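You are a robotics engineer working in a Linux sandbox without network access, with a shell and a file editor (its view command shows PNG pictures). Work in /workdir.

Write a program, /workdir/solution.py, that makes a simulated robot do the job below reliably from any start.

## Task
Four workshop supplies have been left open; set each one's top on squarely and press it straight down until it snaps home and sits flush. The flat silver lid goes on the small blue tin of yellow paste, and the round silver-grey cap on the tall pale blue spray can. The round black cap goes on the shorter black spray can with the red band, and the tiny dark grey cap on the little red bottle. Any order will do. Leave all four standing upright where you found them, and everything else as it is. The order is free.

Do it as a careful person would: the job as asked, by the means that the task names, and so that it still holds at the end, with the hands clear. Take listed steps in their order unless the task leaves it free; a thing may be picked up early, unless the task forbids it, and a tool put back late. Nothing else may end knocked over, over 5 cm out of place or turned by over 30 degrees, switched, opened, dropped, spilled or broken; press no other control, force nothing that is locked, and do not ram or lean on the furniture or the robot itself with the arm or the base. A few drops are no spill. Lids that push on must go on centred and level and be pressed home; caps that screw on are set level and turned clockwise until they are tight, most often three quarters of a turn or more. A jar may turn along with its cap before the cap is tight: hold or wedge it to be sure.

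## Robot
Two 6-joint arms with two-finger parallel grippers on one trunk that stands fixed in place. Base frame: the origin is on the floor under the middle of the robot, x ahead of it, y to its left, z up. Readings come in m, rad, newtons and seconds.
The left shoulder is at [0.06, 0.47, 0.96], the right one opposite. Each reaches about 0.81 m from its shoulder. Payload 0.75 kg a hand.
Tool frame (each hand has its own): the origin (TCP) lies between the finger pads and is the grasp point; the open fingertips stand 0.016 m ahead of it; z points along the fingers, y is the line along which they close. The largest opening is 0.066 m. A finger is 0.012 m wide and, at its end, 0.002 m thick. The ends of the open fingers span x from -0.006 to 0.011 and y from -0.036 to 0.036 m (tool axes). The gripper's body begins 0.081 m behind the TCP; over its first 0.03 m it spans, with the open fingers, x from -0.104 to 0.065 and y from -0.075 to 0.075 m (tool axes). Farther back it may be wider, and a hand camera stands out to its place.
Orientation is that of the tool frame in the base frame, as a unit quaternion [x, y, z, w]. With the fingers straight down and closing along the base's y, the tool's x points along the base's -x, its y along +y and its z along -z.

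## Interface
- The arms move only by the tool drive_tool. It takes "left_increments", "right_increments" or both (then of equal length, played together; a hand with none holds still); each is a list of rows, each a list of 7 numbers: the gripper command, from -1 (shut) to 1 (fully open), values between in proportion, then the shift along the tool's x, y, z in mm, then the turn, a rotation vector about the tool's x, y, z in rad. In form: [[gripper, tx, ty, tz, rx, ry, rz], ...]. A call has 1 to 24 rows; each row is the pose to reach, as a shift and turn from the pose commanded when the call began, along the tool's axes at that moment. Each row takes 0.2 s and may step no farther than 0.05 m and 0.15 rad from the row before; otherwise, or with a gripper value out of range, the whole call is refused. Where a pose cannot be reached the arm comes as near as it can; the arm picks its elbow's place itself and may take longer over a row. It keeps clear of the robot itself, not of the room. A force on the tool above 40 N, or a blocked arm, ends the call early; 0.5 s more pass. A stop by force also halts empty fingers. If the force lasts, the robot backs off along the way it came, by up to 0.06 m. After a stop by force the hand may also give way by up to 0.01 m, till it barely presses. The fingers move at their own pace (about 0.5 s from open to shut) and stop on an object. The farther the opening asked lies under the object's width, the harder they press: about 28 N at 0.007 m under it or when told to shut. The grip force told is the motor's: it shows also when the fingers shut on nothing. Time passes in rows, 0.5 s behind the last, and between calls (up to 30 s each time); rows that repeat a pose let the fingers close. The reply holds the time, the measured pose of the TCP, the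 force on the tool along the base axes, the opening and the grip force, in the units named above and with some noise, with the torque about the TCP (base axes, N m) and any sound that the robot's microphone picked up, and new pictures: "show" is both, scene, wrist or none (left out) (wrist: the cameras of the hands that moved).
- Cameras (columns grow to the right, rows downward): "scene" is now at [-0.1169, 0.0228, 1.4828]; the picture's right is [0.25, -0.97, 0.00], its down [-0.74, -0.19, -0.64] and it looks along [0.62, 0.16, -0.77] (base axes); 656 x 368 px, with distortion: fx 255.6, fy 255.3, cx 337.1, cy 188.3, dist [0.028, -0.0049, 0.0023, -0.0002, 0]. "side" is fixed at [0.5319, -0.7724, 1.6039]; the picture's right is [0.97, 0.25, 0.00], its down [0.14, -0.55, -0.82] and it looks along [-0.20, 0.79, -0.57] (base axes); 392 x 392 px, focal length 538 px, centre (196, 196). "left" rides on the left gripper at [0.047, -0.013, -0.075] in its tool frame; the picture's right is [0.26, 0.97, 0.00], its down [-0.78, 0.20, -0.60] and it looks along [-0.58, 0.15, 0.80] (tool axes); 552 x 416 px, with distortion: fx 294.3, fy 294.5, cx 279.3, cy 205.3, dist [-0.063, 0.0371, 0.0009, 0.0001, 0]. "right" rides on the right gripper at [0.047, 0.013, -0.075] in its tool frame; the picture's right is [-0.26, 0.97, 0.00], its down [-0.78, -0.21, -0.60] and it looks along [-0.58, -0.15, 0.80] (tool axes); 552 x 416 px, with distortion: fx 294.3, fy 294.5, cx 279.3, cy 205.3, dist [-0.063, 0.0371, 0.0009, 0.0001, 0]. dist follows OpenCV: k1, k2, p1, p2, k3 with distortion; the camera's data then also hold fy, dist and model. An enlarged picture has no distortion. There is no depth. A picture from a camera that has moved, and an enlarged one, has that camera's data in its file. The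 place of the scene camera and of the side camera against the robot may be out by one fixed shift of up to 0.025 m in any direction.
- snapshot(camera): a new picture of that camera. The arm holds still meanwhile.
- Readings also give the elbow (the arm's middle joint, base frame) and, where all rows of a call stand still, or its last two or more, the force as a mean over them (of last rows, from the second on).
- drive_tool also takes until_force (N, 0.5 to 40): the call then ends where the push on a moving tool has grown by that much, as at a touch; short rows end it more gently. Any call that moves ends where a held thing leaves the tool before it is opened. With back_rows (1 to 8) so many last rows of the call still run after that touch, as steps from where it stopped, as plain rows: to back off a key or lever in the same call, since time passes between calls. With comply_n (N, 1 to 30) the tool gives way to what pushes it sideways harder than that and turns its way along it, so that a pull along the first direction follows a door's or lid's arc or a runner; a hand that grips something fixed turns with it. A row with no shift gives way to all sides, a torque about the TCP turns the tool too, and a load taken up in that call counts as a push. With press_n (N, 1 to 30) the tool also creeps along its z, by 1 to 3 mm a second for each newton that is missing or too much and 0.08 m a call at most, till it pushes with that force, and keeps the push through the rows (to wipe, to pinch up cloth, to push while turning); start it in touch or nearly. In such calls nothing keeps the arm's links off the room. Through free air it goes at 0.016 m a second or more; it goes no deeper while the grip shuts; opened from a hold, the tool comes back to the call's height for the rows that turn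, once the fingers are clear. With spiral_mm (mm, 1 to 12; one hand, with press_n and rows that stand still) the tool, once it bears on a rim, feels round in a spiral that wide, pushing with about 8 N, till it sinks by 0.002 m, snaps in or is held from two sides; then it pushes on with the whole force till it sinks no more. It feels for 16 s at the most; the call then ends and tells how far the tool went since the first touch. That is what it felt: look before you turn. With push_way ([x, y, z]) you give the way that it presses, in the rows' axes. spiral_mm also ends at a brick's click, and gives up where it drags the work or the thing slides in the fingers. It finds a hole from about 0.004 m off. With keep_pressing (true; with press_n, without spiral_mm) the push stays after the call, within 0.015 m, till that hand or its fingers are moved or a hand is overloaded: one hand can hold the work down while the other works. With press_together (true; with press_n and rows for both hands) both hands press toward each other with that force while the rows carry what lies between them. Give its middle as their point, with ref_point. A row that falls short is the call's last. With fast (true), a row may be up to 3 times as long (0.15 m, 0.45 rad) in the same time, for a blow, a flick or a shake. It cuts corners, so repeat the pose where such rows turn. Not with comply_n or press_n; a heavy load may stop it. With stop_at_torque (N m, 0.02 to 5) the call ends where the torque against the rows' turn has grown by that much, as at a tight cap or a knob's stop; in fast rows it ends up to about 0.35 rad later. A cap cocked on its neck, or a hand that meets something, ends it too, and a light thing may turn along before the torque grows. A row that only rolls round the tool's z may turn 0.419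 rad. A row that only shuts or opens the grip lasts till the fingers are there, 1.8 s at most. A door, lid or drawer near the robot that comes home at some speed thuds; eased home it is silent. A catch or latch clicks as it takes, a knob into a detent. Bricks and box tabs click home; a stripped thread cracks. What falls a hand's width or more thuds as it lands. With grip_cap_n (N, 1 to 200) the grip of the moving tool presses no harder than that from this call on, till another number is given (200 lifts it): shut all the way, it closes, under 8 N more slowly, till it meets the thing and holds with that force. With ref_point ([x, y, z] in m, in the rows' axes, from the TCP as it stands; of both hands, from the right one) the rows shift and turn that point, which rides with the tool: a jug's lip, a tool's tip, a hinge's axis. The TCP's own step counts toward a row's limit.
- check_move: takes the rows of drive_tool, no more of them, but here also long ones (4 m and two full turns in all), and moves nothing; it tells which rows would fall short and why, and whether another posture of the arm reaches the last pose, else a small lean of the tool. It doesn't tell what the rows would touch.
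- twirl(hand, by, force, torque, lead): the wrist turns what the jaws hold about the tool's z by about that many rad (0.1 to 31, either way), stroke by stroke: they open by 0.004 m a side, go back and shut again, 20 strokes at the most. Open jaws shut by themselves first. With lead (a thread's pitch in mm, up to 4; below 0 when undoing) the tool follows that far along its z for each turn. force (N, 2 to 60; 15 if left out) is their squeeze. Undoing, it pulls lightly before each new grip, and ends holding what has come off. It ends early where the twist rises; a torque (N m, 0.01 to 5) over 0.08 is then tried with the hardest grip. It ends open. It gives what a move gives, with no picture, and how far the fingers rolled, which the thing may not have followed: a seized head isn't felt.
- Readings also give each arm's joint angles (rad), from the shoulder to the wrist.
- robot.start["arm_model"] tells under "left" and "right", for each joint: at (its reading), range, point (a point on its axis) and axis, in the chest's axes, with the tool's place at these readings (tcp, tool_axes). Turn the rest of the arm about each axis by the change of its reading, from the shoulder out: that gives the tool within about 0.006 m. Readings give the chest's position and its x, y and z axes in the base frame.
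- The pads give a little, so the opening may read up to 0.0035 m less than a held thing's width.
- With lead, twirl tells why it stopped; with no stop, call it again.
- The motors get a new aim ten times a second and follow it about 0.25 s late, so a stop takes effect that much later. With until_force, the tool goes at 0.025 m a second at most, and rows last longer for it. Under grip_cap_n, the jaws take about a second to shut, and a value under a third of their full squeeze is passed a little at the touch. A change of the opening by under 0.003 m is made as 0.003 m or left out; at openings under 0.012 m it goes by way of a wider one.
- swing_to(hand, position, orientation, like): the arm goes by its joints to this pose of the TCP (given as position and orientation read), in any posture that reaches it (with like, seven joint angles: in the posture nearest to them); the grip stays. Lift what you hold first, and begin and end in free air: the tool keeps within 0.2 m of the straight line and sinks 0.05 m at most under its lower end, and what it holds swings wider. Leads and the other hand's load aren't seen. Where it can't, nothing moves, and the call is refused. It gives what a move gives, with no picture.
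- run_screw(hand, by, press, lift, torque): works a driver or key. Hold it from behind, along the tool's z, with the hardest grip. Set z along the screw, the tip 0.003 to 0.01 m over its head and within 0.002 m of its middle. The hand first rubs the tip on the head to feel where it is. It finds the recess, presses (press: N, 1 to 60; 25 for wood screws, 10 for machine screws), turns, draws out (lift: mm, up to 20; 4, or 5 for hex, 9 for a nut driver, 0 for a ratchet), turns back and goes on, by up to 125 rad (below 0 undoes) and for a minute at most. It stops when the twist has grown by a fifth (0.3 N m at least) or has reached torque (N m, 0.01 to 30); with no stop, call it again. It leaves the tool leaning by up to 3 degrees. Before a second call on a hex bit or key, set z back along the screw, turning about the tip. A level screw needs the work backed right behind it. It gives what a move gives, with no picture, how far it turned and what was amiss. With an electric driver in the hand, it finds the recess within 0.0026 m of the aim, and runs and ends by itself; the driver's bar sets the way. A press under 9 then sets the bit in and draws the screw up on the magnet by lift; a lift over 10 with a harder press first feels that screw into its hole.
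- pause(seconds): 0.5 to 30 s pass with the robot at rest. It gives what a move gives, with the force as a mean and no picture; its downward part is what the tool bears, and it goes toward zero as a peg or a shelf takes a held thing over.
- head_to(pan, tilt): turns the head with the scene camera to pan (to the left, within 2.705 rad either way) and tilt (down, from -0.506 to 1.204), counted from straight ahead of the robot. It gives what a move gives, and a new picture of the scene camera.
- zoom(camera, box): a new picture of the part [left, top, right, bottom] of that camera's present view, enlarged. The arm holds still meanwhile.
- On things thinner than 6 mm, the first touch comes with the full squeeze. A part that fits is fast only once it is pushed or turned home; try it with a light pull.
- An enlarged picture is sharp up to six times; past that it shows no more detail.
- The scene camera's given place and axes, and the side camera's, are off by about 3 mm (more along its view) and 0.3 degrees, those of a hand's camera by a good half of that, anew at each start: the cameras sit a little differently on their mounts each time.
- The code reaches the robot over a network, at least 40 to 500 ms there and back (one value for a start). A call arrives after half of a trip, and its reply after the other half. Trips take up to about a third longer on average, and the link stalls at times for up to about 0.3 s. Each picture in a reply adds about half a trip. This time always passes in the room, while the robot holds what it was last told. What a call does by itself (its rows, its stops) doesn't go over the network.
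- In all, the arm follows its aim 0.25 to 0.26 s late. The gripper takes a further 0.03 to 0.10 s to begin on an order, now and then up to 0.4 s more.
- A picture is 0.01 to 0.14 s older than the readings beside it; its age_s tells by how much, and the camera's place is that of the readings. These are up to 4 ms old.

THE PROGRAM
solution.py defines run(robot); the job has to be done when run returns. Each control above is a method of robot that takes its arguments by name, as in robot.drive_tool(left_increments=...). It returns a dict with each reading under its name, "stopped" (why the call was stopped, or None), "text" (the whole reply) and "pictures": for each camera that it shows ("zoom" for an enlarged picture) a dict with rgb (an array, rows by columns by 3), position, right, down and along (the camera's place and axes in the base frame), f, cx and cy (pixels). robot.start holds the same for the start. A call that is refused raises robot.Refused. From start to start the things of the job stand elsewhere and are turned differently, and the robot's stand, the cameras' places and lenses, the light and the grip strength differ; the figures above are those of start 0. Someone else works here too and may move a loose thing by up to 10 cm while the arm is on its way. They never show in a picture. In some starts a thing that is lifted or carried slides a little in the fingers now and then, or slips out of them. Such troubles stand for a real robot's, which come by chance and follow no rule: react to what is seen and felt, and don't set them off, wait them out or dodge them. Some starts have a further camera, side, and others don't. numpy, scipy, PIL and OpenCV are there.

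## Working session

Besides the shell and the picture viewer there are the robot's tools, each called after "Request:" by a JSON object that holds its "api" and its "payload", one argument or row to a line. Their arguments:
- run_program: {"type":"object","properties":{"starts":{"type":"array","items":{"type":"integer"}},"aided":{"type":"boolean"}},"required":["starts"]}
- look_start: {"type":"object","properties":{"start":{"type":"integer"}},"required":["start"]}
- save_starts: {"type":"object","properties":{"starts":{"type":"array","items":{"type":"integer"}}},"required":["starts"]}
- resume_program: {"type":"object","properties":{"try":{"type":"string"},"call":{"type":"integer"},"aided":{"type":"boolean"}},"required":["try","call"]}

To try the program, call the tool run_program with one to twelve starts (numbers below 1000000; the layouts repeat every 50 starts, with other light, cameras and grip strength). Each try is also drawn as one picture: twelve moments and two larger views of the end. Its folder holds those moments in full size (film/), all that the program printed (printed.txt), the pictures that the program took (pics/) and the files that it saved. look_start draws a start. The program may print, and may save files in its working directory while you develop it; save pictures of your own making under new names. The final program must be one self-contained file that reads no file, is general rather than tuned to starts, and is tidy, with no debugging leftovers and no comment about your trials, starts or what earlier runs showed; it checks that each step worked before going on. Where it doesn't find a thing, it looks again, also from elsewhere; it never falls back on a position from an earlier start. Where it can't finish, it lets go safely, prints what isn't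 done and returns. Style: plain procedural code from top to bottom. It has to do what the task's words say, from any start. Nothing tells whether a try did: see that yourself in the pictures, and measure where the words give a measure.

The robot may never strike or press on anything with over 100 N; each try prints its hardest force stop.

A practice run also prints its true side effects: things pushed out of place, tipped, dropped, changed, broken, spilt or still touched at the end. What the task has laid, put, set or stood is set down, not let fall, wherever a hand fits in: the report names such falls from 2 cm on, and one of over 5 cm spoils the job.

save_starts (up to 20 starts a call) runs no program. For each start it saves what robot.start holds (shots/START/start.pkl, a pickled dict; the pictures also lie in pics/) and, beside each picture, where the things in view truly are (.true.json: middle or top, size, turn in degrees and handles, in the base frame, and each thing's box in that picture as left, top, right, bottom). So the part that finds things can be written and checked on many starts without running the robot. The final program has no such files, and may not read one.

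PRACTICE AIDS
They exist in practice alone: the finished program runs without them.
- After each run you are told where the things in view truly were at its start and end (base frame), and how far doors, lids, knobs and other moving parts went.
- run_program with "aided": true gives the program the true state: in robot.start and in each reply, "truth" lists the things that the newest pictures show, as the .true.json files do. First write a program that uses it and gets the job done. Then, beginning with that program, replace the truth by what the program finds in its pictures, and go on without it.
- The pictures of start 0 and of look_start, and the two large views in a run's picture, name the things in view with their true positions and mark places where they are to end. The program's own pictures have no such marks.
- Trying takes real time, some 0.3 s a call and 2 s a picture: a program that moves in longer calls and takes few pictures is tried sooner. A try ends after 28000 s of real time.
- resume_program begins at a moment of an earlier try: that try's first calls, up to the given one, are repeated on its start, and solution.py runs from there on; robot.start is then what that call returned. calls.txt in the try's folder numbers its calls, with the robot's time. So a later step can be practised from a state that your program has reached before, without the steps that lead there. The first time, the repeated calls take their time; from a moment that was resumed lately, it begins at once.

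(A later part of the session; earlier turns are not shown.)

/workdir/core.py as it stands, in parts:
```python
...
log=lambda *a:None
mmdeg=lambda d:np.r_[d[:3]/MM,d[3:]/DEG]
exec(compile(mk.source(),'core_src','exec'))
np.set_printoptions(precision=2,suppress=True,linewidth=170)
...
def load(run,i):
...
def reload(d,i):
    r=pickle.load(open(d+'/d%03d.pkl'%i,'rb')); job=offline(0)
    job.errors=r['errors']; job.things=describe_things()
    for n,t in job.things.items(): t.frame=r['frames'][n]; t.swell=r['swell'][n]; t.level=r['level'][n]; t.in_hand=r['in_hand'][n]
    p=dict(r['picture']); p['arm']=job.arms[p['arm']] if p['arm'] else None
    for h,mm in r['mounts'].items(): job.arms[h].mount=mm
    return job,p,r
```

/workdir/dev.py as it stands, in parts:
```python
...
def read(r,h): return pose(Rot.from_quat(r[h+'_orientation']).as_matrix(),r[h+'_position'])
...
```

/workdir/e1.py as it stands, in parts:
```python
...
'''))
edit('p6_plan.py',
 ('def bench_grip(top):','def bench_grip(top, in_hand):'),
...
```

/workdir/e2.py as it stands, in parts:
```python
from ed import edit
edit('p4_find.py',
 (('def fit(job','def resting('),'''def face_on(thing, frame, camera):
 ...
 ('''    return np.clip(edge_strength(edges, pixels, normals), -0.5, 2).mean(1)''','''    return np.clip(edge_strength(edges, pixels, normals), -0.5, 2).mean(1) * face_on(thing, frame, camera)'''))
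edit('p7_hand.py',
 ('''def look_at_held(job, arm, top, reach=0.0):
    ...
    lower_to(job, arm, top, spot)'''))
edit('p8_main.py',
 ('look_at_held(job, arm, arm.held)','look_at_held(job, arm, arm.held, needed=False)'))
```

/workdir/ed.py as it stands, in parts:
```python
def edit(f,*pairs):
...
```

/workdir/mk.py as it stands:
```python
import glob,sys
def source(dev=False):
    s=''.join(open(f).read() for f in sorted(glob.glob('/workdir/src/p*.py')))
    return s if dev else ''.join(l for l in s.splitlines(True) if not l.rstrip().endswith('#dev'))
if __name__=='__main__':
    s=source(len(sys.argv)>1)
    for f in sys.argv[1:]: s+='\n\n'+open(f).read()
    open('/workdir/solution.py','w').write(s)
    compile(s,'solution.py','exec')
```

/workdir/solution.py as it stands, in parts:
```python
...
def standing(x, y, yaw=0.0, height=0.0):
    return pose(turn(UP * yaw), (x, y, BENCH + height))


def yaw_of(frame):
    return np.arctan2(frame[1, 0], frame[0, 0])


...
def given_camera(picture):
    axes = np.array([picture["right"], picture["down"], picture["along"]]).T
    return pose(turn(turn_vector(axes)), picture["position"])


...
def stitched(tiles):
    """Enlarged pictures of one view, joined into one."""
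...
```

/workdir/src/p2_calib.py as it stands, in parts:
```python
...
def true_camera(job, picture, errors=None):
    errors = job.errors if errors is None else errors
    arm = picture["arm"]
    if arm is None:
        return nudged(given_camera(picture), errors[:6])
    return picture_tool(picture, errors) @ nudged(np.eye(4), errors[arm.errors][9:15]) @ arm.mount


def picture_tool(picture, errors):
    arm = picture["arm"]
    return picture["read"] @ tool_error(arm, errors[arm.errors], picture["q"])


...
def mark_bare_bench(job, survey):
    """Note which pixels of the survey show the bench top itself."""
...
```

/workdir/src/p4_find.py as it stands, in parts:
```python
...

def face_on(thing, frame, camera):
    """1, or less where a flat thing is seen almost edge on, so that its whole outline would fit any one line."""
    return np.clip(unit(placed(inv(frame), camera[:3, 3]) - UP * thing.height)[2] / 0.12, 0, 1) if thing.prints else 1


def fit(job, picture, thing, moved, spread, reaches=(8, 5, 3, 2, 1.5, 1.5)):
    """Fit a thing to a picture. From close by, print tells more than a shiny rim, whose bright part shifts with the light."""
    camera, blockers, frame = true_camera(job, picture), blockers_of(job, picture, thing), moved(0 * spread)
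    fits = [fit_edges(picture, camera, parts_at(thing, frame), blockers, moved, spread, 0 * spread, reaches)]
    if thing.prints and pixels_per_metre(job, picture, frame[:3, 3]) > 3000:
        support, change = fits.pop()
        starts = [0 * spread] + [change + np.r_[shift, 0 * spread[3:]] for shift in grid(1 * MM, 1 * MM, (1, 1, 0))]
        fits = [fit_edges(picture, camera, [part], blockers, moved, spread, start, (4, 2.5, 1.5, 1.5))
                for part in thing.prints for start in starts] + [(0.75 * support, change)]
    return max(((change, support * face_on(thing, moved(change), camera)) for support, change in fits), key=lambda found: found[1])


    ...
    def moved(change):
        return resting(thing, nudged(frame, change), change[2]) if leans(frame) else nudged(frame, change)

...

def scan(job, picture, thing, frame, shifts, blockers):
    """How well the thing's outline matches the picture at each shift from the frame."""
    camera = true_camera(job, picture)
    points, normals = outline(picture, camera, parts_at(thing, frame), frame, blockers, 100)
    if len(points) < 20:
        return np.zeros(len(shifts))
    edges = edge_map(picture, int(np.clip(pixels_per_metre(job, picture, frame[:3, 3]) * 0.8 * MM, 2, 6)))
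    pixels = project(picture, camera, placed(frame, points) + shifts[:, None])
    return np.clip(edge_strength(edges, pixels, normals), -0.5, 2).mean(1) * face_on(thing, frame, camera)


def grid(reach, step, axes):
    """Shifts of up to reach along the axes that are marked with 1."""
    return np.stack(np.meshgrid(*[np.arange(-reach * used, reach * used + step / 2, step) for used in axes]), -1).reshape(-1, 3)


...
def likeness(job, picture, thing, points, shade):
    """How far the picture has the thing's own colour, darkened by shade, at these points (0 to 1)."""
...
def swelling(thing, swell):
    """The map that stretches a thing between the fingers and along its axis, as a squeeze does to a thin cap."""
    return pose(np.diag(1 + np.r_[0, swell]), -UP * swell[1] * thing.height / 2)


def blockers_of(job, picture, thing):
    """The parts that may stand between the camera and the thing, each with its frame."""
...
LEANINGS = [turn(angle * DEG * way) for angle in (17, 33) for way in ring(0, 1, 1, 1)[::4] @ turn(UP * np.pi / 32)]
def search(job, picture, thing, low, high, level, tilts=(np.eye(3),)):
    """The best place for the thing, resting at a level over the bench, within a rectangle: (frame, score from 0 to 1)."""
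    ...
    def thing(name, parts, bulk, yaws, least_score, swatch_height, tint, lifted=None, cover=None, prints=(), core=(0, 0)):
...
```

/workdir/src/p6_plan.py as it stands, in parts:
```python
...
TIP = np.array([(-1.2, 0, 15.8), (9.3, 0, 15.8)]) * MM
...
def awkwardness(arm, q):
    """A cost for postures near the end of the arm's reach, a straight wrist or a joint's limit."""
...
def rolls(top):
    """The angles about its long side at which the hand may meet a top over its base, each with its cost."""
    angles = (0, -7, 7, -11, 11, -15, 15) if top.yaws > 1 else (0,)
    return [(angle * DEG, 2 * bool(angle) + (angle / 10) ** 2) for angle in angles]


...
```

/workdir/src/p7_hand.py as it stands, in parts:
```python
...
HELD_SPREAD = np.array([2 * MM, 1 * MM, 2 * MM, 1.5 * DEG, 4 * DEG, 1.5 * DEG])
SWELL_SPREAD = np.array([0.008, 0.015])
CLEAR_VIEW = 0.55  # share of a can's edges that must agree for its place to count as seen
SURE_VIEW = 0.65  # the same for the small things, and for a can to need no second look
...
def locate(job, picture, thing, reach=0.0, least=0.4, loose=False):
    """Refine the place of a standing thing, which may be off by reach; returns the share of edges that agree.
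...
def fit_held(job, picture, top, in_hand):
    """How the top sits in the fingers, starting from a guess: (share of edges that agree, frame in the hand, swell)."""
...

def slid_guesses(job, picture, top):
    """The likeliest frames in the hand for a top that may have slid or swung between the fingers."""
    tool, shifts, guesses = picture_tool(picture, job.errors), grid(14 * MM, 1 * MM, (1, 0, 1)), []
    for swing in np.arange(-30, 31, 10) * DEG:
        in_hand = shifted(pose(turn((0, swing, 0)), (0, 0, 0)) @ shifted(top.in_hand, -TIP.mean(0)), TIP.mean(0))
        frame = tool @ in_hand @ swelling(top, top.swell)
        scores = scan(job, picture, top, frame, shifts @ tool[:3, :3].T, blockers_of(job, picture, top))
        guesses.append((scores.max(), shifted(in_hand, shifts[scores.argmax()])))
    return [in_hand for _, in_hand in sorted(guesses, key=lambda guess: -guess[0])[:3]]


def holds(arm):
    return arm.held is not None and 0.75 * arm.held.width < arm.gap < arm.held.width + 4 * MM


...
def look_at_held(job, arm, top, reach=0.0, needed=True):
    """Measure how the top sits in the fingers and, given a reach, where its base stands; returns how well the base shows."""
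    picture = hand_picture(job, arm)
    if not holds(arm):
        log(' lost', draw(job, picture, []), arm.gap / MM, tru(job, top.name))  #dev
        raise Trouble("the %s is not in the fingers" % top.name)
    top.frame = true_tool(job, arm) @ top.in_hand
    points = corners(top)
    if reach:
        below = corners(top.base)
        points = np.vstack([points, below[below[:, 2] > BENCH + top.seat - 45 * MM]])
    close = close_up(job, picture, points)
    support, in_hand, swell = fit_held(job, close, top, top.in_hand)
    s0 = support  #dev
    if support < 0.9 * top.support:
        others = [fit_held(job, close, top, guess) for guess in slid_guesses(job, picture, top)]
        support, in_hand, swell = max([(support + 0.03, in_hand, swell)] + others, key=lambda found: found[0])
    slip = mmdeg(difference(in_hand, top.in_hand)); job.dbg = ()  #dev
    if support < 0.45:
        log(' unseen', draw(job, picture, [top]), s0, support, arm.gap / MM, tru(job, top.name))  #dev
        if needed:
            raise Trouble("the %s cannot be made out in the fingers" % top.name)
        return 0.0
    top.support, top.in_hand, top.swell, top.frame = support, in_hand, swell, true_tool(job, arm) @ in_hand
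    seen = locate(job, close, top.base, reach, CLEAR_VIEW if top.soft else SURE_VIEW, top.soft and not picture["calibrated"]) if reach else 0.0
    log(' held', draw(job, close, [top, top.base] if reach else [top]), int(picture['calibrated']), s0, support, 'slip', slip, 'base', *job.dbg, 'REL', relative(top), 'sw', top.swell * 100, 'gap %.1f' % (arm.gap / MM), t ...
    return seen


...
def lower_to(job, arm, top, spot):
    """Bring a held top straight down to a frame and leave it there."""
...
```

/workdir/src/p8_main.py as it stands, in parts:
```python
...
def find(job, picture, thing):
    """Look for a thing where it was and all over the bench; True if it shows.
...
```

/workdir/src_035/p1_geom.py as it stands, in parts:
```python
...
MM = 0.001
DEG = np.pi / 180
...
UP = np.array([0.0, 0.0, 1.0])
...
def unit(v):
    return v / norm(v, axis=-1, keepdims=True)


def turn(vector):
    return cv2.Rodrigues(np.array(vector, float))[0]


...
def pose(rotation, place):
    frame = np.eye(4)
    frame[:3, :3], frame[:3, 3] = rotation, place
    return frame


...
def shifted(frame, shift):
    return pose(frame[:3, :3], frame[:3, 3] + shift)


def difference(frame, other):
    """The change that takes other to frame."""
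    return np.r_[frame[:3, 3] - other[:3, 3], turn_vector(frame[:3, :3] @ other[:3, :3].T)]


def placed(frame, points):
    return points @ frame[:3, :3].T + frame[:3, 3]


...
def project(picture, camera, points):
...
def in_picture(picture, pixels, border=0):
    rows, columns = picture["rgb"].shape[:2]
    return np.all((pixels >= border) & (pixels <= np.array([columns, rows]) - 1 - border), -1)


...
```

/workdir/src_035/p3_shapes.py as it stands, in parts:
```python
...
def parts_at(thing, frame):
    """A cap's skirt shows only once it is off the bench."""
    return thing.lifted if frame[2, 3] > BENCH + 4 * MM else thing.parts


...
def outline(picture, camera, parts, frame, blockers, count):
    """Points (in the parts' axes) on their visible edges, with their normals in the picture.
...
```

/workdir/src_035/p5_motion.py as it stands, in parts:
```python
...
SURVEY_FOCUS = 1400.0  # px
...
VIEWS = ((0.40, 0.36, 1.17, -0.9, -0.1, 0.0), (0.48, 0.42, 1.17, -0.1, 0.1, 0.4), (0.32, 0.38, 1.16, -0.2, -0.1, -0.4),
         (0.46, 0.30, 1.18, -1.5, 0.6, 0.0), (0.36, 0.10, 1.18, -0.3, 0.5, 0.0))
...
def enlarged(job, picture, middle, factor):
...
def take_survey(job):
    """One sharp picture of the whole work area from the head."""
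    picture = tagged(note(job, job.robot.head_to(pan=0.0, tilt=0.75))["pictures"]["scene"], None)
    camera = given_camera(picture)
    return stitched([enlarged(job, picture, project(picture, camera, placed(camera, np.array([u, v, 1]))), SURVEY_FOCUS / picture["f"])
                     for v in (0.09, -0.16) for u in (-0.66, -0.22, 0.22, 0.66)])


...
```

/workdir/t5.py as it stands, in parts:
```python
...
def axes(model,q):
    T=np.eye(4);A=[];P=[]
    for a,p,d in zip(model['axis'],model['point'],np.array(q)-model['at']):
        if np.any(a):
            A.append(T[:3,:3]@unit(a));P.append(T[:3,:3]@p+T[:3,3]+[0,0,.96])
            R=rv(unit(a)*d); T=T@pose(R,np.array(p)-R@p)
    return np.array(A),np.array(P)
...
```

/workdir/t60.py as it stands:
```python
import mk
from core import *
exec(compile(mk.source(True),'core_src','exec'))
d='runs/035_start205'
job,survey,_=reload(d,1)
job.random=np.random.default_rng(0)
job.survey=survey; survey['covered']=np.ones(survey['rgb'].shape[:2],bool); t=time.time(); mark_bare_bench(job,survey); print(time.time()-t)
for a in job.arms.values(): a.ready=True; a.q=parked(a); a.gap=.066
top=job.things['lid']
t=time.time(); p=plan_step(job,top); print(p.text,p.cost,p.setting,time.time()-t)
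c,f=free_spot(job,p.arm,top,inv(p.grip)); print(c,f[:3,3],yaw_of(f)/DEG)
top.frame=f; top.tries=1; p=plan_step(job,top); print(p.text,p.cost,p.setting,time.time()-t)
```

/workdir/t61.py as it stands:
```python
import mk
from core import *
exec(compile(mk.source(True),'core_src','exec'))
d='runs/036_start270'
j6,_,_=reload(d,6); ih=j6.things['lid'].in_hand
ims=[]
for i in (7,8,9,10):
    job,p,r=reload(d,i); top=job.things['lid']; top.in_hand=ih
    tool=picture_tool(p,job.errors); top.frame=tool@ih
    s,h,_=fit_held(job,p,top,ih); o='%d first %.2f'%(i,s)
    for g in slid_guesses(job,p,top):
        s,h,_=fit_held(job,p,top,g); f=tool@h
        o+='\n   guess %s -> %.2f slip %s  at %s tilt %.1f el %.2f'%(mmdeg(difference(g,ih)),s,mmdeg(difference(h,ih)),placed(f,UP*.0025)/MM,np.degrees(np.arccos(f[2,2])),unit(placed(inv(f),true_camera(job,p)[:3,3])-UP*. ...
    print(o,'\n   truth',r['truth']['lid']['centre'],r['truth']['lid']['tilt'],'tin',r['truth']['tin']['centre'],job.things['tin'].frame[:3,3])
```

```bash
cd /workdir && cat > e3.py <<'EOF'
from ed import edit
edit('p4_find.py',
 (('def face_on(','def fit(job'),'''def legibility(picture, camera, thing, frame):
    """1, or less where a thing's print leaves the picture or is seen almost edge on, so that it would fit any line."""
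    if not thing.prints:
        return 1
    steepness = unit(placed(inv(frame), camera[:3, 3]) - UP * thing.height)[2]
    share = in_picture(picture, project(picture, camera, placed(frame, thing.prints[0].edges[:, 0]))).mean()
    return np.clip(steepness / 0.12, 0, 1) * min(share / 0.6, 1)


'''),
 ('''    return max(((change, support * face_on(thing, moved(change), camera)) for support, change in fits), key=lambda found: found[1])''',
  '''    fits = [(change, support * legibility(picture, camera, thing, moved(change))) for support, change in fits]
    return max(fits, key=lambda found: found[1])'''),
 ('''def scan(job, picture, thing, frame, shifts, blockers):
    """How well the thing's outline matches the picture at each shift from the frame."""
    camera = true_camera(job, picture)
    points, normals = outline(picture, camera, parts_at(thing, frame), frame, blockers, 100)
''','''def scan(job, picture, thing, frame, shifts, blockers, parts=None):
    """How well the outline of the thing, or of the given parts, matches the picture at each shift from the frame."""
    camera = true_camera(job, picture)
    points, normals = outline(picture, camera, parts or parts_at(thing, frame), frame, blockers, 100)
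'''),
 ('face_on(thing, frame, camera)','legibility(picture, camera, thing, frame)'))
edit('p7_hand.py',
 (('def slid_guesses(','def holds('),'''def slid_guesses(job, picture, top):
    """The likeliest frames in the hand for a top that may have slid or swung between the fingers; a lid is told by its print."""
    tool, guesses = picture_tool(picture, job.errors), []
    shifts = grid(14 * MM, (0.5 if top.prints else 1) * MM, (1, 0, 1))
    for swing, part in itertools.product(np.arange(-30, 31, 3 if top.prints else 10) * DEG, top.prints or [None]):
        in_hand = shifted(pose(turn((0, swing, 0)), (0, 0, 0)) @ shifted(top.in_hand, -TIP.mean(0)), TIP.mean(0))
        near = shifts[np.abs(shifts @ in_hand[:3, 2]) < top.height]
        frame = tool @ in_hand @ swelling(top, top.swell)
        scores = scan(job, picture, top, frame, near @ tool[:3, :3].T, blockers_of(job, picture, top), part and [part])
        guesses.append((scores.max(), shifted(in_hand, near[scores.argmax()])))
    return [in_hand for _, in_hand in sorted(guesses, key=lambda guess: -guess[0])[:4]]


'''),
 ('slid_guesses(job, picture, top)]','slid_guesses(job, close if top.prints else picture, top)]'))
EOF
python e3.py; OMP_NUM_THREADS=1 python t61.py
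```

```text
7 first 0.43
   guess [ 1.94  0.    1.87 -0.    6.   -0.  ] -> 0.76 slip [ 2.26  0.06  1.53 -0.36  8.08  0.18]  at [ 691.67 -187.18  938.5 ] tilt 7.8 el 0.17
   guess [-7.58  0.   14.52 -0.    9.   -0.  ] -> 0.59 slip [-5.88 -0.29 15.03  0.16 10.3   0.17]  at [ 699.92 -174.13  934.86] tilt 10.0 el 0.12
   guess [ 2.42  0.    1.52 -0.    9.   -0.  ] -> 0.77 slip [ 2.26  0.02  1.58 -0.33  8.21  0.19]  at [ 691.73 -187.17  938.46] tilt 7.9 el 0.17
   guess [-6.56  0.   13.37 -0.    6.   -0.  ] -> 0.57 slip [-5.63 -0.22 13.67  0.07  6.42  0.19]  at [ 699.18 -175.23  935.65] tilt 6.1 el 0.19 
   truth [0.694, -0.186, 0.938] 8 tin [0.694, -0.187, 0.908] [ 0.69 -0.19  0.9 ]
8 first 0.56
   guess [-7.08  0.   14.02 -0.    9.   -0.  ] -> 0.58 slip [-5.52 -0.42 14.41  0.17 10.37  0.29]  at [ 694.94 -183.62  946.9 ] tilt 12.0 el 0.12
   guess [-7.58  0.   14.52 -0.    9.   -0.  ] -> 0.58 slip [-5.83 -0.49 14.99  0.22 10.32  0.31]  at [ 695.34 -183.1   946.96] tilt 12.1 el 0.12
   guess [-8.04  0.   14.2  -0.    3.   -0.  ] -> 0.76 slip [-4.41 -1.14 14.8   0.54  7.12  0.49]  at [ 695.45 -184.16  945.69] tilt 15.2 el 0.19
   guess [ 1.94  0.    0.87 -0.    6.   -0.  ] -> 0.86 slip [ 2.74  0.14  0.75 -0.53  8.35  0.39]  at [ 686.31 -196.93  944.43] tilt 14.0 el 0.16 
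   truth [0.689, -0.195, 0.945] 14 tin [0.694, -0.187, 0.908] [ 0.69 -0.19  0.9 ]
9 first 0.46
   guess [ 2.44  0.    0.87 -0.    6.   -0.  ] -> 0.86 slip [ 2.84  0.18  0.57 -0.54  8.38  0.38]  at [ 686.66 -196.74  937.19] tilt 14.4 el 0.16
   guess [-6.58  0.   13.52 -0.    9.   -0.  ] -> 0.58 slip [-5.15 -0.42 13.81  0.17 10.5   0.25]  at [ 695.13 -183.92  939.69] tilt 12.3 el 0.12
   guess [ 2.92  0.    0.52 -0.    9.   -0.  ] -> 0.86 slip [ 2.8   0.16  0.65 -0.53  8.41  0.38]  at [ 686.72 -196.68  937.19] tilt 14.4 el 0.16
   guess [-6.56  0.   13.37 -0.    6.   -0.  ] -> 0.76 slip [-3.98 -1.05 14.    0.5   7.28  0.53]  at [ 695.47 -184.6   938.51] tilt 15.5 el 0.18 
   truth [0.69, -0.195, 0.937] 14 tin [0.694, -0.187, 0.908] [ 0.69 -0.19  0.9 ]
10 first 0.46
   guess [-6.58  0.   14.52 -0.    9.   -0.  ] -> 0.53 slip [-4.98  0.02 14.75 -0.11 11.47  0.17]  at [ 696.5  -181.96  939.61] tilt 11.6 el 0.11
   guess [ 0.44  0.    3.87 -0.    6.   -0.  ] -> 0.81 slip [ 1.72 -0.11  3.44 -0.35  9.54  0.36]  at [ 690.05 -193.31  937.54] tilt 13.5 el 0.15
   guess [ 1.92  0.    2.52 -0.    9.   -0.  ] -> 0.82 slip [ 2.26 -0.02  2.37 -0.43  9.66  0.32]  at [ 689.37 -194.29  937.43] tilt 13.4 el 0.14
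   guess [-4.56  0.   11.87 -0.    6.   -0.  ] -> 0.77 slip [-2.52 -0.89 11.85  0.33  8.88  0.4 ]  at [ 695.42 -185.62  938.38] tilt 14.2 el 0.16 
   truth [0.691, -0.194, 0.937] 13 tin [0.694, -0.187, 0.908] [ 0.69 -0.19  0.9 ]
```

```bash
cd /workdir && cat > t62.py <<'EOF'
import mk,re,sys
from core import *
import multiprocessing as mp
src=mk.source(True)
if sys.argv[1]=='b': src=src.replace('part and [part])','part and [part, *top.parts])')
src=src.replace('-guess[0])[:4]]','-guess[0])[:6]]')
exec(compile(src,'core_src','exec')); cv2.setNumThreads(1)
cases=[]
for f in sorted(glob.glob('runs/03[456]_*/log.txt')):
    ids=[int(m.group(1)) for l in open(f) for m in [re.match(r' held (\d+) .* lid:',l)] if m]
    if 'start270' in f: continue
    cases+=[(f[:-8],i) for i in ids[2:4:1]][:1+(len(cases)%2)]
def one(c):
    d,i=c; job,p,r=reload(d,i); top=job.things['lid']; ih=top.in_hand; rng=np.random.default_rng(i+int(d.split('start')[1]))
    s0,h0,_=fit_held(job,p,top,ih); out=[]
    for k in range(2):
        sw=rng.uniform(-22,22)*DEG
        w=shifted(pose(turn((0,sw,0)),(0,0,0))@shifted(ih,-TIP.mean(0)),TIP.mean(0))@pose(np.eye(3),(rng.uniform(-9,9)*MM,0,rng.uniform(-2,2)*MM))
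        top.in_hand=w; t=time.time()
        fits=[fit_held(job,p,top,g) for g in slid_guesses(job,p,top)]
        ok=[norm(difference(h,h0)[:3])<2.5*MM and norm(difference(h,h0)[3:])<3*DEG for s,h,_ in fits]
        b=int(np.argmax([f[0] for f in fits]))
        out.append((ok[b],ok.index(True) if any(ok) else -1,round(fits[b][0],2),round(sw/DEG),round(time.time()-t,1)))
    return d[5:],i,round(s0,2),out
res=mp.Pool(2).map(one,cases)
for r in res:
    if not all(o[0] for o in r[3]) or r[2]<.85: print(r)
print(len(res),np.mean([o[0] for r in res for o in r[3]]),np.bincount([o[1]+1 for r in res for o in r[3]]),np.mean([o[4] for r in res for o in r[3]]))
EOF
export OMP_NUM_THREADS=1; time python t62.py a; python t62.py b
```

```text
69 1.0 [  0 122  11   4   1] 1.9057971014492754
('036_start261', 11, np.float64(0.93), [(np.True_, 2, np.float64(0.91), -3, 2.5), (np.False_, -1, np.float64(0.9), 8, 2.8)])
69 0.9927536231884058 [  1 124  10   3] 2.4934782608695656
real	2m28.155s
user	4m40.121s
sys	0m1.675s
```

```bash
cd /workdir && python - <<'EOF'
from ed import edit
edit('p7_hand.py',('-guess[0])[:4]]','-guess[0])[:6 if top.prints else 3]]'))
EOF
grep -l "FOUND.* /:0\.[89]\|FOUND.* /:1" runs/0[23]*/log.txt; grep -h "FOUND.* /:" runs/0[23]*/log.txt | cut -c1-80
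cat > t63.py <<'EOF'
import mk,re,sys
from core import *
exec(compile(mk.source(True),'core_src','exec'))
for f in sorted(glob.glob('runs/03*/log.txt')):
  for l in open(f):
    m=re.match(r'FOUND (\d+) (lidid[^|]* /:[^|]*)',l)
    if m:
        d=f[:-8]; job,p,r=reload(d,int(m.group(1))); p['covered']=np.ones(p['rgb'].shape[:2],bool); mark_bare_bench(job,p)
        lid=job.things['lid']; lid.carried=True; job.found=[]; old=lid.frame; t=time.time(); find(job,p,lid)
        print(d,m.group(1),m.group(2),'->',*job.found,mmdeg(difference(lid.frame,old)),'%.1f'%(time.time()-t))
EOF
OMP_NUM_THREADS=1 python t63.py
```

```text
runs/021_start65/log.txt
runs/023_start65/log.txt
runs/025_start127/log.txt
runs/034_start210/log.txt
runs/036_start270/log.txt
FOUND 8 lidid:0.58 :0.00 ^:0.12 /:0.80 | bluan:0.62 :0.62 | blaan:0.56 :0.56 | t
FOUND 11 lidid:0.58 :0.14 ^:0.13 /:0.81 | bluan:0.62 :0.62 | blaan:0.56 :0.56 | 
FOUND 14 lidid:0.57 :0.14 ^:0.12 /:0.81 | bluan:0.61 :0.61 | blaan:0.56 :0.56 | 
FOUND 17 lidid:0.58 :0.14 ^:0.13 /:0.81 | bluan:0.61 :0.61 | blaan:0.56 :0.57 | 
FOUND 20 lidid:0.57 :0.14 ^:0.14 /:0.82 | bluan:0.61 :0.61 | blaan:0.56 :0.56 | 
FOUND 23 lidid:0.57 :0.14 ^:0.13 /:0.81 | bluan:0.61 :0.61 | blaan:0.57 :0.57 | 
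FOUND 26 lidid:0.57 :0.14 ^:0.13 /:0.81 | bluan:0.61 :0.61 | blaan:0.56 :0.56 | 
FOUND 29 lidid:0.58 :0.14 ^:0.12 /:0.81 | bluan:0.61 :0.61 | blaan:0.57 :0.57 | 
FOUND 32 lidid:0.57 :0.14 ^:0.13 /:0.81 | bluan:0.61 :0.62 | blaan:0.57 :0.57 | 
FOUND 35 lidid:0.57 :0.14 ^:0.12 /:0.81 | bluan:0.62 :0.62 | blaan:0.56 :0.56 | 
FOUND 38 lidid:0.57 :0.14 ^:0.13 /:0.81 | bluan:0.62 :0.62 | blaan:0.57 :0.57 | 
FOUND 41 lidid:0.58 :0.14 ^:0.13 /:0.81 | bluan:0.62 :0.61 | blaan:0.56 :0.56 | 
FOUND 53 lidid:0.57 :0.14 ^:0.12 /:0.81 | tinap:0.00 ^:0.39 ^:0.26 !| bluan:0.59
FOUND 64 blaap:0.29 ^:0.75 ^:0.75 | lidid:0.57 :0.14 ^:0.12 /:0.81 | tinap:0.30 
FOUND 75 silap:0.28 ^:0.74 ^:0.74 | blaap:0.30 ^:0.73 ^:0.73 | lidid:0.57 :0.14 
FOUND 1 lidid:0.68 :0.00 ^:0.14 /:0.95 | bluan:0.61 | blaan:0.55 | tinin:0.98 :0
FOUND 7 lidid:0.77 :0.12 ^:0.67 /:0.97 | bluan:0.66 :0.66 | blaan:0.58 :0.58 | t
FOUND 7 lidid:0.58 :0.25 ^:0.64 /:0.52 /:0.88 /:0.88 | bluan:0.63 :0.63 | blaan:
FOUND 12 lidid:0.71 ^:0.51 ^:0.88 /:1.00 | bluan:0.65 :0.65 | blaan:0.68 :0.68 |
runs/034_start210 7 lidid:0.58 :0.25 ^:0.64 /:0.52 /:0.88 /:0.88  -> lidid:0.58 :0.56 ^:0.64 /:0.88 /:0.88 | [ 0.02 -0.   -0.02 -0.03  0.01 -0.01] 50.4
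runs/036_start270 12 lidid:0.71 ^:0.51 ^:0.88 /:1.00  -> lidid:0.71 ^:0.88 ^:0.88 | [-0.01  0.    0.    0.    0.   -0.  ] 5.5
```

```bash
cd /workdir && cat > t64.py <<'EOF'
import mk,re,sys
from core import *
exec(compile(mk.source(True),'core_src','exec'))
job,p,r=reload('runs/036_start270',12); p['covered']=np.ones(p['rgb'].shape[:2],bool); mark_bare_bench(job,p)
lid=job.things['lid']; tin=job.things['tin']
t=time.time(); f,s=search(job,p,lid,tin.frame[:2,3]-.067,tin.frame[:2,3]+.067,0.,LEANINGS); print(s,f[:3,3],np.degrees(np.arccos(f[2,2])),time.time()-t)
EOF
OMP_NUM_THREADS=1 python t64.py; grep -v "   step" runs/036_start272/log.txt | cut -c1-230 | sed -n 4,24p
```

```text
0.8856547291293528 [ 0.7  -0.21  0.9 ] 2.7235962194132197 22.6805522441864
== lid set r  0 p 18 r  0 h  90 c 3.6 t 72
 route 0.81 n28 legs3
 look 2 1 0.93 [-0.3  0.2  0.1 -0.1 -0.  -0.2] [ 449.3 -150.6  900. ] lid:[ 450 -144  902] t0 y-90.0
 look 3 1 0.92 [ 0.1  0.3  0.2  0.  -0.   0. ] [ 449.5 -150.3  900.2] lid:[ 450 -144  902] t0 y-90.0
 look 4 1 0.93 [ 0.  -0.2 -0.1 -0.  -0.  -0. ] [ 449.4 -150.5  900.2] lid:[ 450 -144  902] t0 y-90.0
 off [-0.7  0.5 -0.1  0.1  0.6 -0. ] F [1.1 1.9 4.1]
 held 5 1 0.92 0.92 slip [-0.2 -0.1 -0.2  0.1  0.1  0.1] base REL [-142.7   67.6    0.2   -0.1    0.1  -18.5] sw [0. 0.] gap 40.8 lid:[ 450 -144  903] t0 y-90.0 tin:[ 593 -211  908] t0 y-72.0
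 held 6 1 0.92 0.92 slip [ 0.   0.  -0.1  0.   0.   0. ] base REL [-143.    66.1   24.5   -0.4    0.4  -18.2] sw [0. 0.] gap 40.8 lid:[ 450 -145  927] t1 y-90.0 tin:[ 593 -211  908] t0 y-72.0
 follow tinin:0.33 :0.00 !| [0. 0. 0.]
 setting c3.7 h108 r-11
 route 0.59 n8 legs2
 held 7 1 0.93 0.93 slip [ 0.   0.  -0.1  0.  -0.   0. ] base 0.98 [-0.3 -0.4  0.   0.  -0.   0.1] REL [ -0.6   2.   44.  -10.4  -3.5  -0.2] sw [0. 0.] gap 40.8 lid:[ 592 -209  946] t11 y-72.0 tin:[ 593 -211  908] t0 y-72.0
 held 8 1 0.93 0.93 slip [ 0.   0.  -0.1  0.   0.  -0. ] base 0.98 [-0.  -0.1 -0.1  0.   0.   0. ] REL [ -0.5   1.   38.7 -11.   -3.6  -0.1] sw [0. 0.] gap 40.8 lid:[ 592 -210  941] t12 y-72.0 tin:[ 593 -211  908] t0 y-72.0
 lay [  0.2  -0.7  23.8 -11.   -3.8   0.1]
 end 9 False lid:[ 593 -211  921] t0 y-72.0 tin:[ 593 -211  908] t0 y-72.0
FOUND 10 lidid:0.69 ^:0.89 ^:0.89 | bluan:0.66 :0.66 | blaan:0.69 :0.69 | botle:0.84 :0.84 | silap:0.78 :0.78 | blaap:0.85 :0.85 | tinap:0.92 :0.92 |
== lid push r  0 p 21 r  0 h  23 c 0.0 t 188
 look 11 1 0.91 [ 0.5 -0.  -0.4 -0.   0.   0. ] [ 592.6 -218.   918.3] lid:[ 593 -211  921] t0 y-72.0
 lies [ 0.7  0.8 18.3 -0.   0.  -0. ]
   EVENT 238.20 snap None
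 pushed 12 True lid:[ 593 -210  920] t0 y-71.0 tin:[ 593 -210  908] t0 y-72.0
```

```bash
cd /workdir && cat > t65.py <<'EOF'
import mk,re,sys
from core import *
exec(compile(mk.source(True),'core_src','exec'))
o=[]
for f in sorted(glob.glob('runs/03[0456]_*/log.txt')):
  for l in open(f):
    m=re.match(r' (held|look) (\d+) .* lid:',l)
    if m:
        job,p,r=reload(f[:-8],int(m.group(2))); lid=job.things['lid']; cam=true_camera(job,p)
        st=unit(placed(inv(lid.frame),cam[:3,3])-UP*lid.height)[2]; sh=in_picture(p,project(p,cam,placed(lid.frame,lid.prints[0].edges[:,0]))).mean()
        o.append((round(st,2),round(sh,2),f[5:-8],m.group(1),m.group(2)))
print(len(o)); print(*sorted(o)[:12],sep='\n'); print(*sorted(o,key=lambda x:x[1])[:5],sep='\n')
EOF
OMP_NUM_THREADS=1 python t65.py
```

```text
481
(np.float64(0.0), np.float64(1.0), '036_start270', 'held', '10')
(np.float64(0.0), np.float64(1.0), '036_start270', 'held', '7')
(np.float64(0.0), np.float64(1.0), '036_start270', 'held', '8')
(np.float64(0.0), np.float64(1.0), '036_start270', 'held', '9')
(np.float64(0.28), np.float64(1.0), '036_start270', 'held', '5')
(np.float64(0.28), np.float64(1.0), '036_start270', 'held', '6')
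(np.float64(0.29), np.float64(1.0), '036_start270', 'held', '18')
(np.float64(0.29), np.float64(1.0), '036_start270', 'held', '19')
(np.float64(0.29), np.float64(1.0), '036_start270', 'held', '20')
(np.float64(0.29), np.float64(1.0), '036_start270', 'held', '21')
(np.float64(0.29), np.float64(1.0), '036_start270', 'held', '22')
(np.float64(0.31), np.float64(1.0), '036_start261', 'held', '5')
(np.float64(0.57), np.float64(1.0), '030_start155', 'look', '2')
(np.float64(0.49), np.float64(1.0), '030_start155', 'look', '3')
(np.float64(0.48), np.float64(1.0), '030_start155', 'look', '4')
(np.float64(0.43), np.float64(1.0), '030_start155', 'held', '5')
(np.float64(0.43), np.float64(1.0), '030_start155', 'held', '6')
```

```bash
cd /workdir && python mk.py && wc solution.py && grep -n "#dev\|log(\|dbg\|truth\|pickle\|open(\|found\b" solution.py | grep -v "np.log(" | head -30; awk 'length>140' solution.py | wc -l; sed -n 1,175p solution.py
```

```text
 1673 11182 83326 solution.py
280:    found = []
298:                found.append(((u, v), there, (ways * np.sqrt(sharp / sharp[1])).T))
299:    return [np.array(column) for column in zip(*found)]
591:    return max(fits, key=lambda found: found[1])
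674:    blockers, found, cell, shade = blockers_of(job, picture, thing), [], 50 * MM, 0.45 * (len(tilts) > 1)
684:                found.append((scores[way].max(), shifted(turns[way], spots[scores[way].argmax()])))
686:    for _, frame in sorted(found, key=lambda entry: -entry[0])[:7 + len(tilts)]:
1221:    frame, support = max((fit_standing(job, picture, thing, start, spread) for start in starts), key=lambda found: found[1])
1281:        support, in_hand, swell = max([(support + 0.03, in_hand, swell)] + others, key=lambda found: found[0])
1389:    A base that neither shows is trusted where it has been found afresh at the same place, or is low and wholly hidden."""
1515:        _, thing.frame, thing.level = max(finds, key=lambda found: found[0])
3
"""Put the tops back on four workshop supplies and press each one home.

The head surveys the bench, and the arms and their cameras are calibrated against that picture.
Then, for one top after another: find all things afresh by fitting their shapes to a new survey,
plan a grip, pick the top up, measure how it sits in the fingers, centre it over its base and
press it down until it is heard to snap. A top that slips out is looked for and taken again.
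"""

import itertools
from types import SimpleNamespace

import cv2
import numpy as np
from numpy.linalg import inv, norm
from scipy.sparse.csgraph import dijkstra
from scipy.spatial import ConvexHull
from scipy.spatial.transform import Rotation

MM = 0.001
DEG = np.pi / 180
BENCH = 0.9  # height of the bench top; the calibration takes up any difference
UP = np.array([0.0, 0.0, 1.0])
HANDS = ("left", "right")


# ---------------------------------------------------------------- geometry

def unit(v):
    return v / norm(v, axis=-1, keepdims=True)


def turn(vector):
    return cv2.Rodrigues(np.array(vector, float))[0]


def turn_vector(rotation):
    return Rotation.from_matrix(rotation).as_rotvec()


def pose(rotation, place):
    frame = np.eye(4)
    frame[:3, :3], frame[:3, 3] = rotation, place
    return frame


def nudged(frame, change):
    """The frame shifted by change[:3] and turned about its origin by change[3:]."""
    return pose(turn(change[3:]) @ frame[:3, :3], frame[:3, 3] + change[:3])


def shifted(frame, shift):
    return pose(frame[:3, :3], frame[:3, 3] + shift)


def difference(frame, other):
    """The change that takes other to frame."""
    return np.r_[frame[:3, 3] - other[:3, 3], turn_vector(frame[:3, :3] @ other[:3, :3].T)]


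def placed(frame, points):
    return points @ frame[:3, :3].T + frame[:3, 3]


def standing(x, y, yaw=0.0, height=0.0):
    return pose(turn(UP * yaw), (x, y, BENCH + height))


def yaw_of(frame):
    return np.arctan2(frame[1, 0], frame[0, 0])


def upright(frame, rise=0.0, turned=0.0):
    """The level frame straight above this one, turned against it."""
    return pose(turn(UP * (yaw_of(frame) + turned)), frame[:3, 3] + UP * rise)


def raised(frame, rise=0.0, turned=0.0):
    """The frame moved along its own z and turned about it."""
    return frame @ pose(turn(UP * turned), UP * rise)


def leans(frame):
    return frame[2, 2] < np.cos(3 * DEG)


def hinged(angle, y):
    """The turn about a line that runs along x at this y."""
    return pose(turn((angle, 0, 0)), (0, y, 0)) @ pose(np.eye(3), (0, -y, 0))


def given_camera(picture):
    axes = np.array([picture["right"], picture["down"], picture["along"]]).T
    return pose(turn(turn_vector(axes)), picture["position"])


def project(picture, camera, points):
    seen = (points - camera[:3, 3]) @ camera[:3, :3]
    depth = np.maximum(seen[..., 2], 1e-4)
    x, y = seen[..., 0] / depth, seen[..., 1] / depth
    if "dist" in picture:
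        k1, k2, p1, p2, k3 = picture["dist"]
        r2 = np.minimum(x * x + y * y, 3.0)
        gain = 1 + r2 * (k1 + r2 * (k2 + r2 * k3))
        x, y = (x * gain + 2 * p1 * x * y + p2 * (r2 + 2 * x * x),
                y * gain + p1 * (r2 + 2 * y * y) + 2 * p2 * x * y)
    return np.stack([picture["cx"] + picture["f"] * x,
                     picture["cy"] + picture.get("fy", picture["f"]) * y], -1)


def sight_lines(picture):
    """The line of sight of every pixel, in the camera's own axes."""
    rows, columns = picture["rgb"].shape[:2]
    pixels = np.stack(np.meshgrid(np.arange(columns), np.arange(rows)), -1).astype(float)
    lens = np.array([[picture["f"], 0, picture["cx"]],
                     [0, picture.get("fy", picture["f"]), picture["cy"]], [0, 0, 1]])
    flat = cv2.undistortPoints(pixels.reshape(-1, 1, 2), lens, np.array(picture.get("dist", [0.0] * 5)))
    return np.dstack([flat.reshape(rows, columns, 2), np.ones((rows, columns))])


def on_bench(camera, lines):
    ways = lines @ camera[:3, :3].T
    return camera[:3, 3] + ways * ((BENCH - camera[2, 3]) / np.minimum(ways[..., 2:], -1e-3))


def in_picture(picture, pixels, border=0):
    rows, columns = picture["rgb"].shape[:2]
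    return np.all((pixels >= border) & (pixels <= np.array([columns, rows]) - 1 - border), -1)


def sample(image, pixels):
    pixels = pixels.astype(np.float32)
    return cv2.remap(image, pixels[..., 0], pixels[..., 1], cv2.INTER_LINEAR)


def slopes(function, size, step=1e-5):
    """The derivatives at zero of a function of a vector, along a new last axis."""
    here = function(np.zeros(size))
    return np.stack([(function(change * step) - here) / step for change in np.eye(size)], -1)


# ---------------------------------------------------------------- the arms' kinematics

def about_y(angle):
    c, s, o = np.cos(angle), np.sin(angle), np.zeros_like(angle)
    return np.stack([c, o, s, o, o + 1, o, -s, o, c], -1).reshape(np.shape(angle) + (3, 3))


def about_z(angle):
    c, s, o = np.cos(angle), np.sin(angle), np.zeros_like(angle)
    return np.stack([c, -s, o, s, c, o, o, o, o + 1], -1).reshape(np.shape(angle) + (3, 3))


def describe_arm(start, hand):
    """Link lengths, limits and camera mount of one arm, with its state for the control."""
    model, joints = start["arm_model"][hand], [0, 1, 3, 4, 5, 6]
    chest = np.array(start["chest position"])
    shoulder, elbow, wrist = (chest + model["point"][k] for k in (1, 3, 5))
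    tool = pose(turn(turn_vector(np.array(model["tool_axes"]).T)), chest + model["tcp"])
    mirror = np.sign(model["axis"][0][2])
    signs = np.array([mirror, 1, 1, mirror, 1, mirror])
    joint_angles = signs * np.array(model["at"])[joints]
    upper = (elbow - shoulder) @ about_z(joint_angles[0])
    return SimpleNamespace(
        name=hand, shoulder=shoulder, limits=np.array(model["range"])[joints],
        lengths=(norm(upper), norm(wrist - elbow), norm(tool[:3, 3] - wrist)),
        bend=np.arctan2(upper[0], upper[2]) - joint_angles[1],
        mount=inv(tool) @ given_camera(start["pictures"][hand]),
        errors=np.arange(21) + 6 + 21 * HANDS.index(hand),
        aim=None, way=np.array([0, 1.0, 0, 0, 0, 0]), opening=0.066, held=None, ready=False, calibrated_at=joint_angles)


def links(arm, q):
    """Elbow, wrist, tool axes and tool point for joint angles of any leading shape."""
    waist = about_z(q[..., 0])
    elbow = arm.shoulder + arm.lengths[0] * (waist @ about_y(q[..., 1] + arm.bend))[..., 2]
```

```bash
cd /workdir && cat > chk.py <<'EOF'
import ast,builtins,re
s=open('solution.py').read(); t=ast.parse(s)
top={n.name for n in t.body if isinstance(n,(ast.FunctionDef,ast.ClassDef))}
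for n in t.body:
    if isinstance(n,ast.Assign): top|={x.id for a in n.targets for x in ast.walk(a) if isinstance(x,ast.Name)}
    if isinstance(n,(ast.Import,ast.ImportFrom)): top|={(a.asname or a.name).split('.')[0] for a in n.names}
used={x.id for x in ast.walk(t) if isinstance(x,ast.Name) and isinstance(x.ctx,ast.Load)}
print('unused',top-used)
for f in [n for n in t.body if isinstance(n,ast.FunctionDef)]:
    st={x.id for x in ast.walk(f) if isinstance(x,ast.Name) and not isinstance(x.ctx,ast.Load)}|{x.arg for x in ast.walk(f) if isinstance(x,ast.arg)}|{x.name for x in ast.walk(f) if isinstance(x,(ast.FunctionDef,ast.ExceptHandler)) and x is not f}
    ld={x.id for x in ast.walk(f) if isinstance(x,ast.Name) and isinstance(x.ctx,ast.Load)}
    a=ld-st-top-set(dir(builtins)); b=st-ld-{'_',None}
    if a or b: print(f.name,'undefined',a,'unused',b)
at_l={x.attr for x in ast.walk(t) if isinstance(x,ast.Attribute) and isinstance(x.ctx,ast.Load) and isinstance(x.value,ast.Name) and x.value.id=='job'}
print(at_l)
EOF
python chk.py
```

```text
unused {'run'}
{'survey', 'things', 'random', 'tops', 'latest', 'robot', 'errors', 'arms', 'top', 'spread'}
```

```bash
cd /workdir && awk 'length>132 {print FILENAME": "FNR": "length": "$0}' solution.py
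```

```text
solution.py: 675: 147:     turns = [resting(thing, pose(turn(UP * yaw) @ tilt, (0, 0, 0)), level) for yaw in np.arange(thing.yaws) * np.pi / thing.yaws for tilt in tilts]
solution.py: 679: 143:         spots = spots[np.mean([likeness(job, picture, thing, spots + turns[0][:3, 3] + point, shade) for point in thing.swatch[::7]], 0) > 0.4]
solution.py: 736: 138:                                   tip_height=tip_height * MM, pitch=pitch * DEG, soft=soft, done=False, pushed=False, tries=0, failures=0)
solution.py: 876: 135:     return stitched([enlarged(job, picture, project(picture, camera, placed(camera, np.array([u, v, 1]))), SURVEY_FOCUS / picture["f"])
solution.py: 889: 134:     return [inverse(arm, hand_frame((x, side * y, z), side * heading, pitch, side * roll)) for x, y, z, heading, pitch, roll in VIEWS]
solution.py: 1051: 134:     for (roll, cost), offset, arm, pitch in itertools.product(rolls(top) if flat and top.level else [(0, 0)], offsets, arms, pitches):
solution.py: 1114: 135:             costs = heading_costs(job, arm, top, grip, standing(*place), ALL_TURNS, heights, load) + 5 * norm(top.frame[:2, 3] - place)
solution.py: 1133: 136:     frames[:, :3, 3] += sizes * job.random.normal((-0.2, 0, 0.4), 0.5, (count, 3)) * np.where(job.random.random((count, 3)) < 0.3, 0, 1)
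solution.py: 1140: 135:     """Joint angles that lead to the goal well clear of everything, with a load kept level, over the bench and at the goal's height."""
solution.py: 1149: 136:         toll = 1 + (np.maximum(35 * MM - room, 0) / (10 * MM)) ** 2 + 2 * np.minimum(awkwardness(arm, q), 50) + barred * (room < needed)
solution.py: 1151: 138:             toll += np.abs(tips[:, 2] - end_tips[1, 2]) / 0.015 + 8 * (tips[:, 0] < front + 0.02) + 30 * (1 - axes[:, 2] @ load[1][:3, 2])
solution.py: 1235: 134:     change, support = fit(job, picture, top, moved, np.r_[HELD_SPREAD, SWELL_SPREAD * (top.soft or 0.01)], (12, 8, 5, 3, 2, 1.5, 1.5))
solution.py: 1287: 143:     seen = locate(job, close, top.base, reach, CLEAR_VIEW if top.soft else SURE_VIEW, top.soft and not picture["calibrated"]) if reach else 0.0
solution.py: 1622: 139:         lower_to(job, arm, top, standing(*(top.base.frame if over_base else frame)[:2, 3], yaw_of(frame), over_base * (top.seat + 3 * MM)))
```

```bash
cd /workdir && python - <<'EOF'
from ed import edit
edit('p4_find.py',
 ('''(0, 0, 0)), level) for yaw in np.arange(thing.yaws) * np.pi / thing.yaws for tilt in tilts]''','''(0, 0, 0)), level)
             for yaw in np.arange(thing.yaws) * np.pi / thing.yaws for tilt in tilts]'''),
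 ('''        spots = spots[np.mean([likeness(job, picture, thing, spots + turns[0][:3, 3] + point, shade) for point in thing.swatch[::7]], 0) > 0.4]
''','''        alike = [likeness(job, picture, thing, spots + turns[0][:3, 3] + point, shade) for point in thing.swatch[::7]]
        spots = spots[np.mean(alike, 0) > 0.4]
'''),
 ('''pitch=pitch * DEG, soft=soft, done=False''','''pitch=pitch * DEG, soft=soft,
                                  done=False'''))
edit('p5_motion.py',
 ('''    camera = given_camera(picture)
    return stitched([enlarged(job, picture, project(picture, camera, placed(camera, np.array([u, v, 1]))), SURVEY_FOCUS / picture["f"])
''','''    camera, factor = given_camera(picture), SURVEY_FOCUS / picture["f"]
    return stitched([enlarged(job, picture, project(picture, camera, placed(camera, np.array([u, v, 1]))), factor)
'''),
 ('''side * roll)) for x, y, z, heading, pitch, roll in VIEWS]''','''side * roll))
            for x, y, z, heading, pitch, roll in VIEWS]'''))
edit('p6_plan.py',
 ('''    for (roll, cost), offset, arm, pitch in itertools.product(rolls(top) if flat and top.level else [(0, 0)], offsets, arms, pitches):
''','''    angles = rolls(top) if flat and top.level else [(0, 0)]
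    for (roll, cost), offset, arm, pitch in itertools.product(angles, offsets, arms, pitches):
'''),
 ('''heights, load) + 5 * norm(top.frame[:2, 3] - place)
''','''heights, load)
            costs += 5 * norm(top.frame[:2, 3] - place)
'''),
 ('''    frames[:, :3, 3] += sizes * job.random.normal((-0.2, 0, 0.4), 0.5, (count, 3)) * np.where(job.random.random((count, 3)) < 0.3, 0, 1)
''','''    shifts = sizes * job.random.normal((-0.2, 0, 0.4), 0.5, (count, 3))
    frames[:, :3, 3] += np.where(job.random.random((count, 3)) < 0.3, 0, shifts)
'''),
 ('''"""Joint angles that lead to the goal well clear of everything, with a load kept level, over the bench and at the goal's height."""''',
  '''"""Joint angles that lead to the goal well clear of everything; a load is kept level, over the bench and at the goal's height."""'''),
 ('''        toll = 1 + (np.maximum(35 * MM - room, 0) / (10 * MM)) ** 2 + 2 * np.minimum(awkwardness(arm, q), 50) + barred * (room < needed)
''','''        toll = 1 + (np.maximum(35 * MM - room, 0) / (10 * MM)) ** 2 + 2 * np.minimum(awkwardness(arm, q), 50)
        toll += barred * (room < needed)
'''),
 ('''(tips[:, 0] < front + 0.02) + 30 * (1 - axes[:, 2] @ load[1][:3, 2])
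''','''(tips[:, 0] < front + 0.02)
            toll += 30 * (1 - axes[:, 2] @ load[1][:3, 2])
'''))
edit('p7_hand.py',
 ('''    change, support = fit(job, picture, top, moved, np.r_[HELD_SPREAD, SWELL_SPREAD * (top.soft or 0.01)], (12, 8, 5, 3, 2, 1.5, 1.5))
''','''    spread = np.r_[HELD_SPREAD, SWELL_SPREAD * (top.soft or 0.01)]
    change, support = fit(job, picture, top, moved, spread, (12, 8, 5, 3, 2, 1.5, 1.5))
'''),
 ('''    seen = locate(job, close, top.base, reach, CLEAR_VIEW if top.soft else SURE_VIEW, top.soft and not picture["calibrated"]) if reach else 0.0
''','''    least, loose = (CLEAR_VIEW, not picture["calibrated"]) if top.soft else (SURE_VIEW, False)
    seen = locate(job, close, top.base, reach, least, loose) if reach else 0.0
'''))
edit('p8_main.py',
 ('''        lower_to(job, arm, top, standing(*(top.base.frame if over_base else frame)[:2, 3], yaw_of(frame), over_base * (top.seat + 3 * MM)))
''','''        below, level = (top.base.frame, top.seat + 3 * MM) if over_base else (frame, 0.0)
        lower_to(job, arm, top, standing(*below[:2, 3], yaw_of(frame), level))
'''))
EOF
python mk.py && python chk.py && awk 'length>133' solution.py | wc -l; OMP_NUM_THREADS=1 python t60.py; OMP_NUM_THREADS=1 python t61.py | head -8; cp -r src src_037; cp solution.py final_037.py
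```

```text
unused {'run'}
{'survey', 'top', 'random', 'errors', 'robot', 'tops', 'latest', 'arms', 'spread', 'things'}
0
0.41361570358276367
l-24 p 33 r  0 h -90 c 4.5 8.534636742528402 False 1.5403351783752441
2.4084567609199414 [ 0.4  -0.15  0.9 ] -55.0
r  0 p 30 r  0 h -55 c 0.8 0.7954071845426355 True 2.6284728050231934
7 first 0.43
   guess [ 1.94  0.    1.87 -0.    6.   -0.  ] -> 0.76 slip [ 2.26  0.06  1.53 -0.36  8.08  0.18]  at [ 691.67 -187.18  938.5 ] tilt 7.8 el 0.17
   guess [-7.58  0.   14.52 -0.    9.   -0.  ] -> 0.59 slip [-5.88 -0.29 15.03  0.16 10.3   0.17]  at [ 699.92 -174.13  934.86] tilt 10.0 el 0.12
   guess [ 2.42  0.    1.52 -0.    9.   -0.  ] -> 0.77 slip [ 2.26  0.02  1.58 -0.33  8.21  0.19]  at [ 691.73 -187.17  938.46] tilt 7.9 el 0.17
   guess [-6.56  0.   13.37 -0.    6.   -0.  ] -> 0.57 slip [-5.63 -0.22 13.67  0.07  6.42  0.19]  at [ 699.18 -175.23  935.65] tilt 6.1 el 0.19
   guess [-0.54  0.    4.7  -0.    3.   -0.  ] -> 0.60 slip [-0.17  0.08  4.5  -0.04  4.77 -0.09]  at [ 693.54 -184.01  938.18] tilt 4.5 el 0.22
   guess [-9.5  0.  13.5  0.   0.   0. ] -> 0.49 slip [-7.8   0.24 14.21 -0.42 -0.39  0.74]  at [ 699.67 -173.64  936.84] tilt 0.9 el 0.29 
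   truth [0.694, -0.186, 0.938] 8 tin [0.694, -0.187, 0.908] [ 0.69 -0.19  0.9 ]
```

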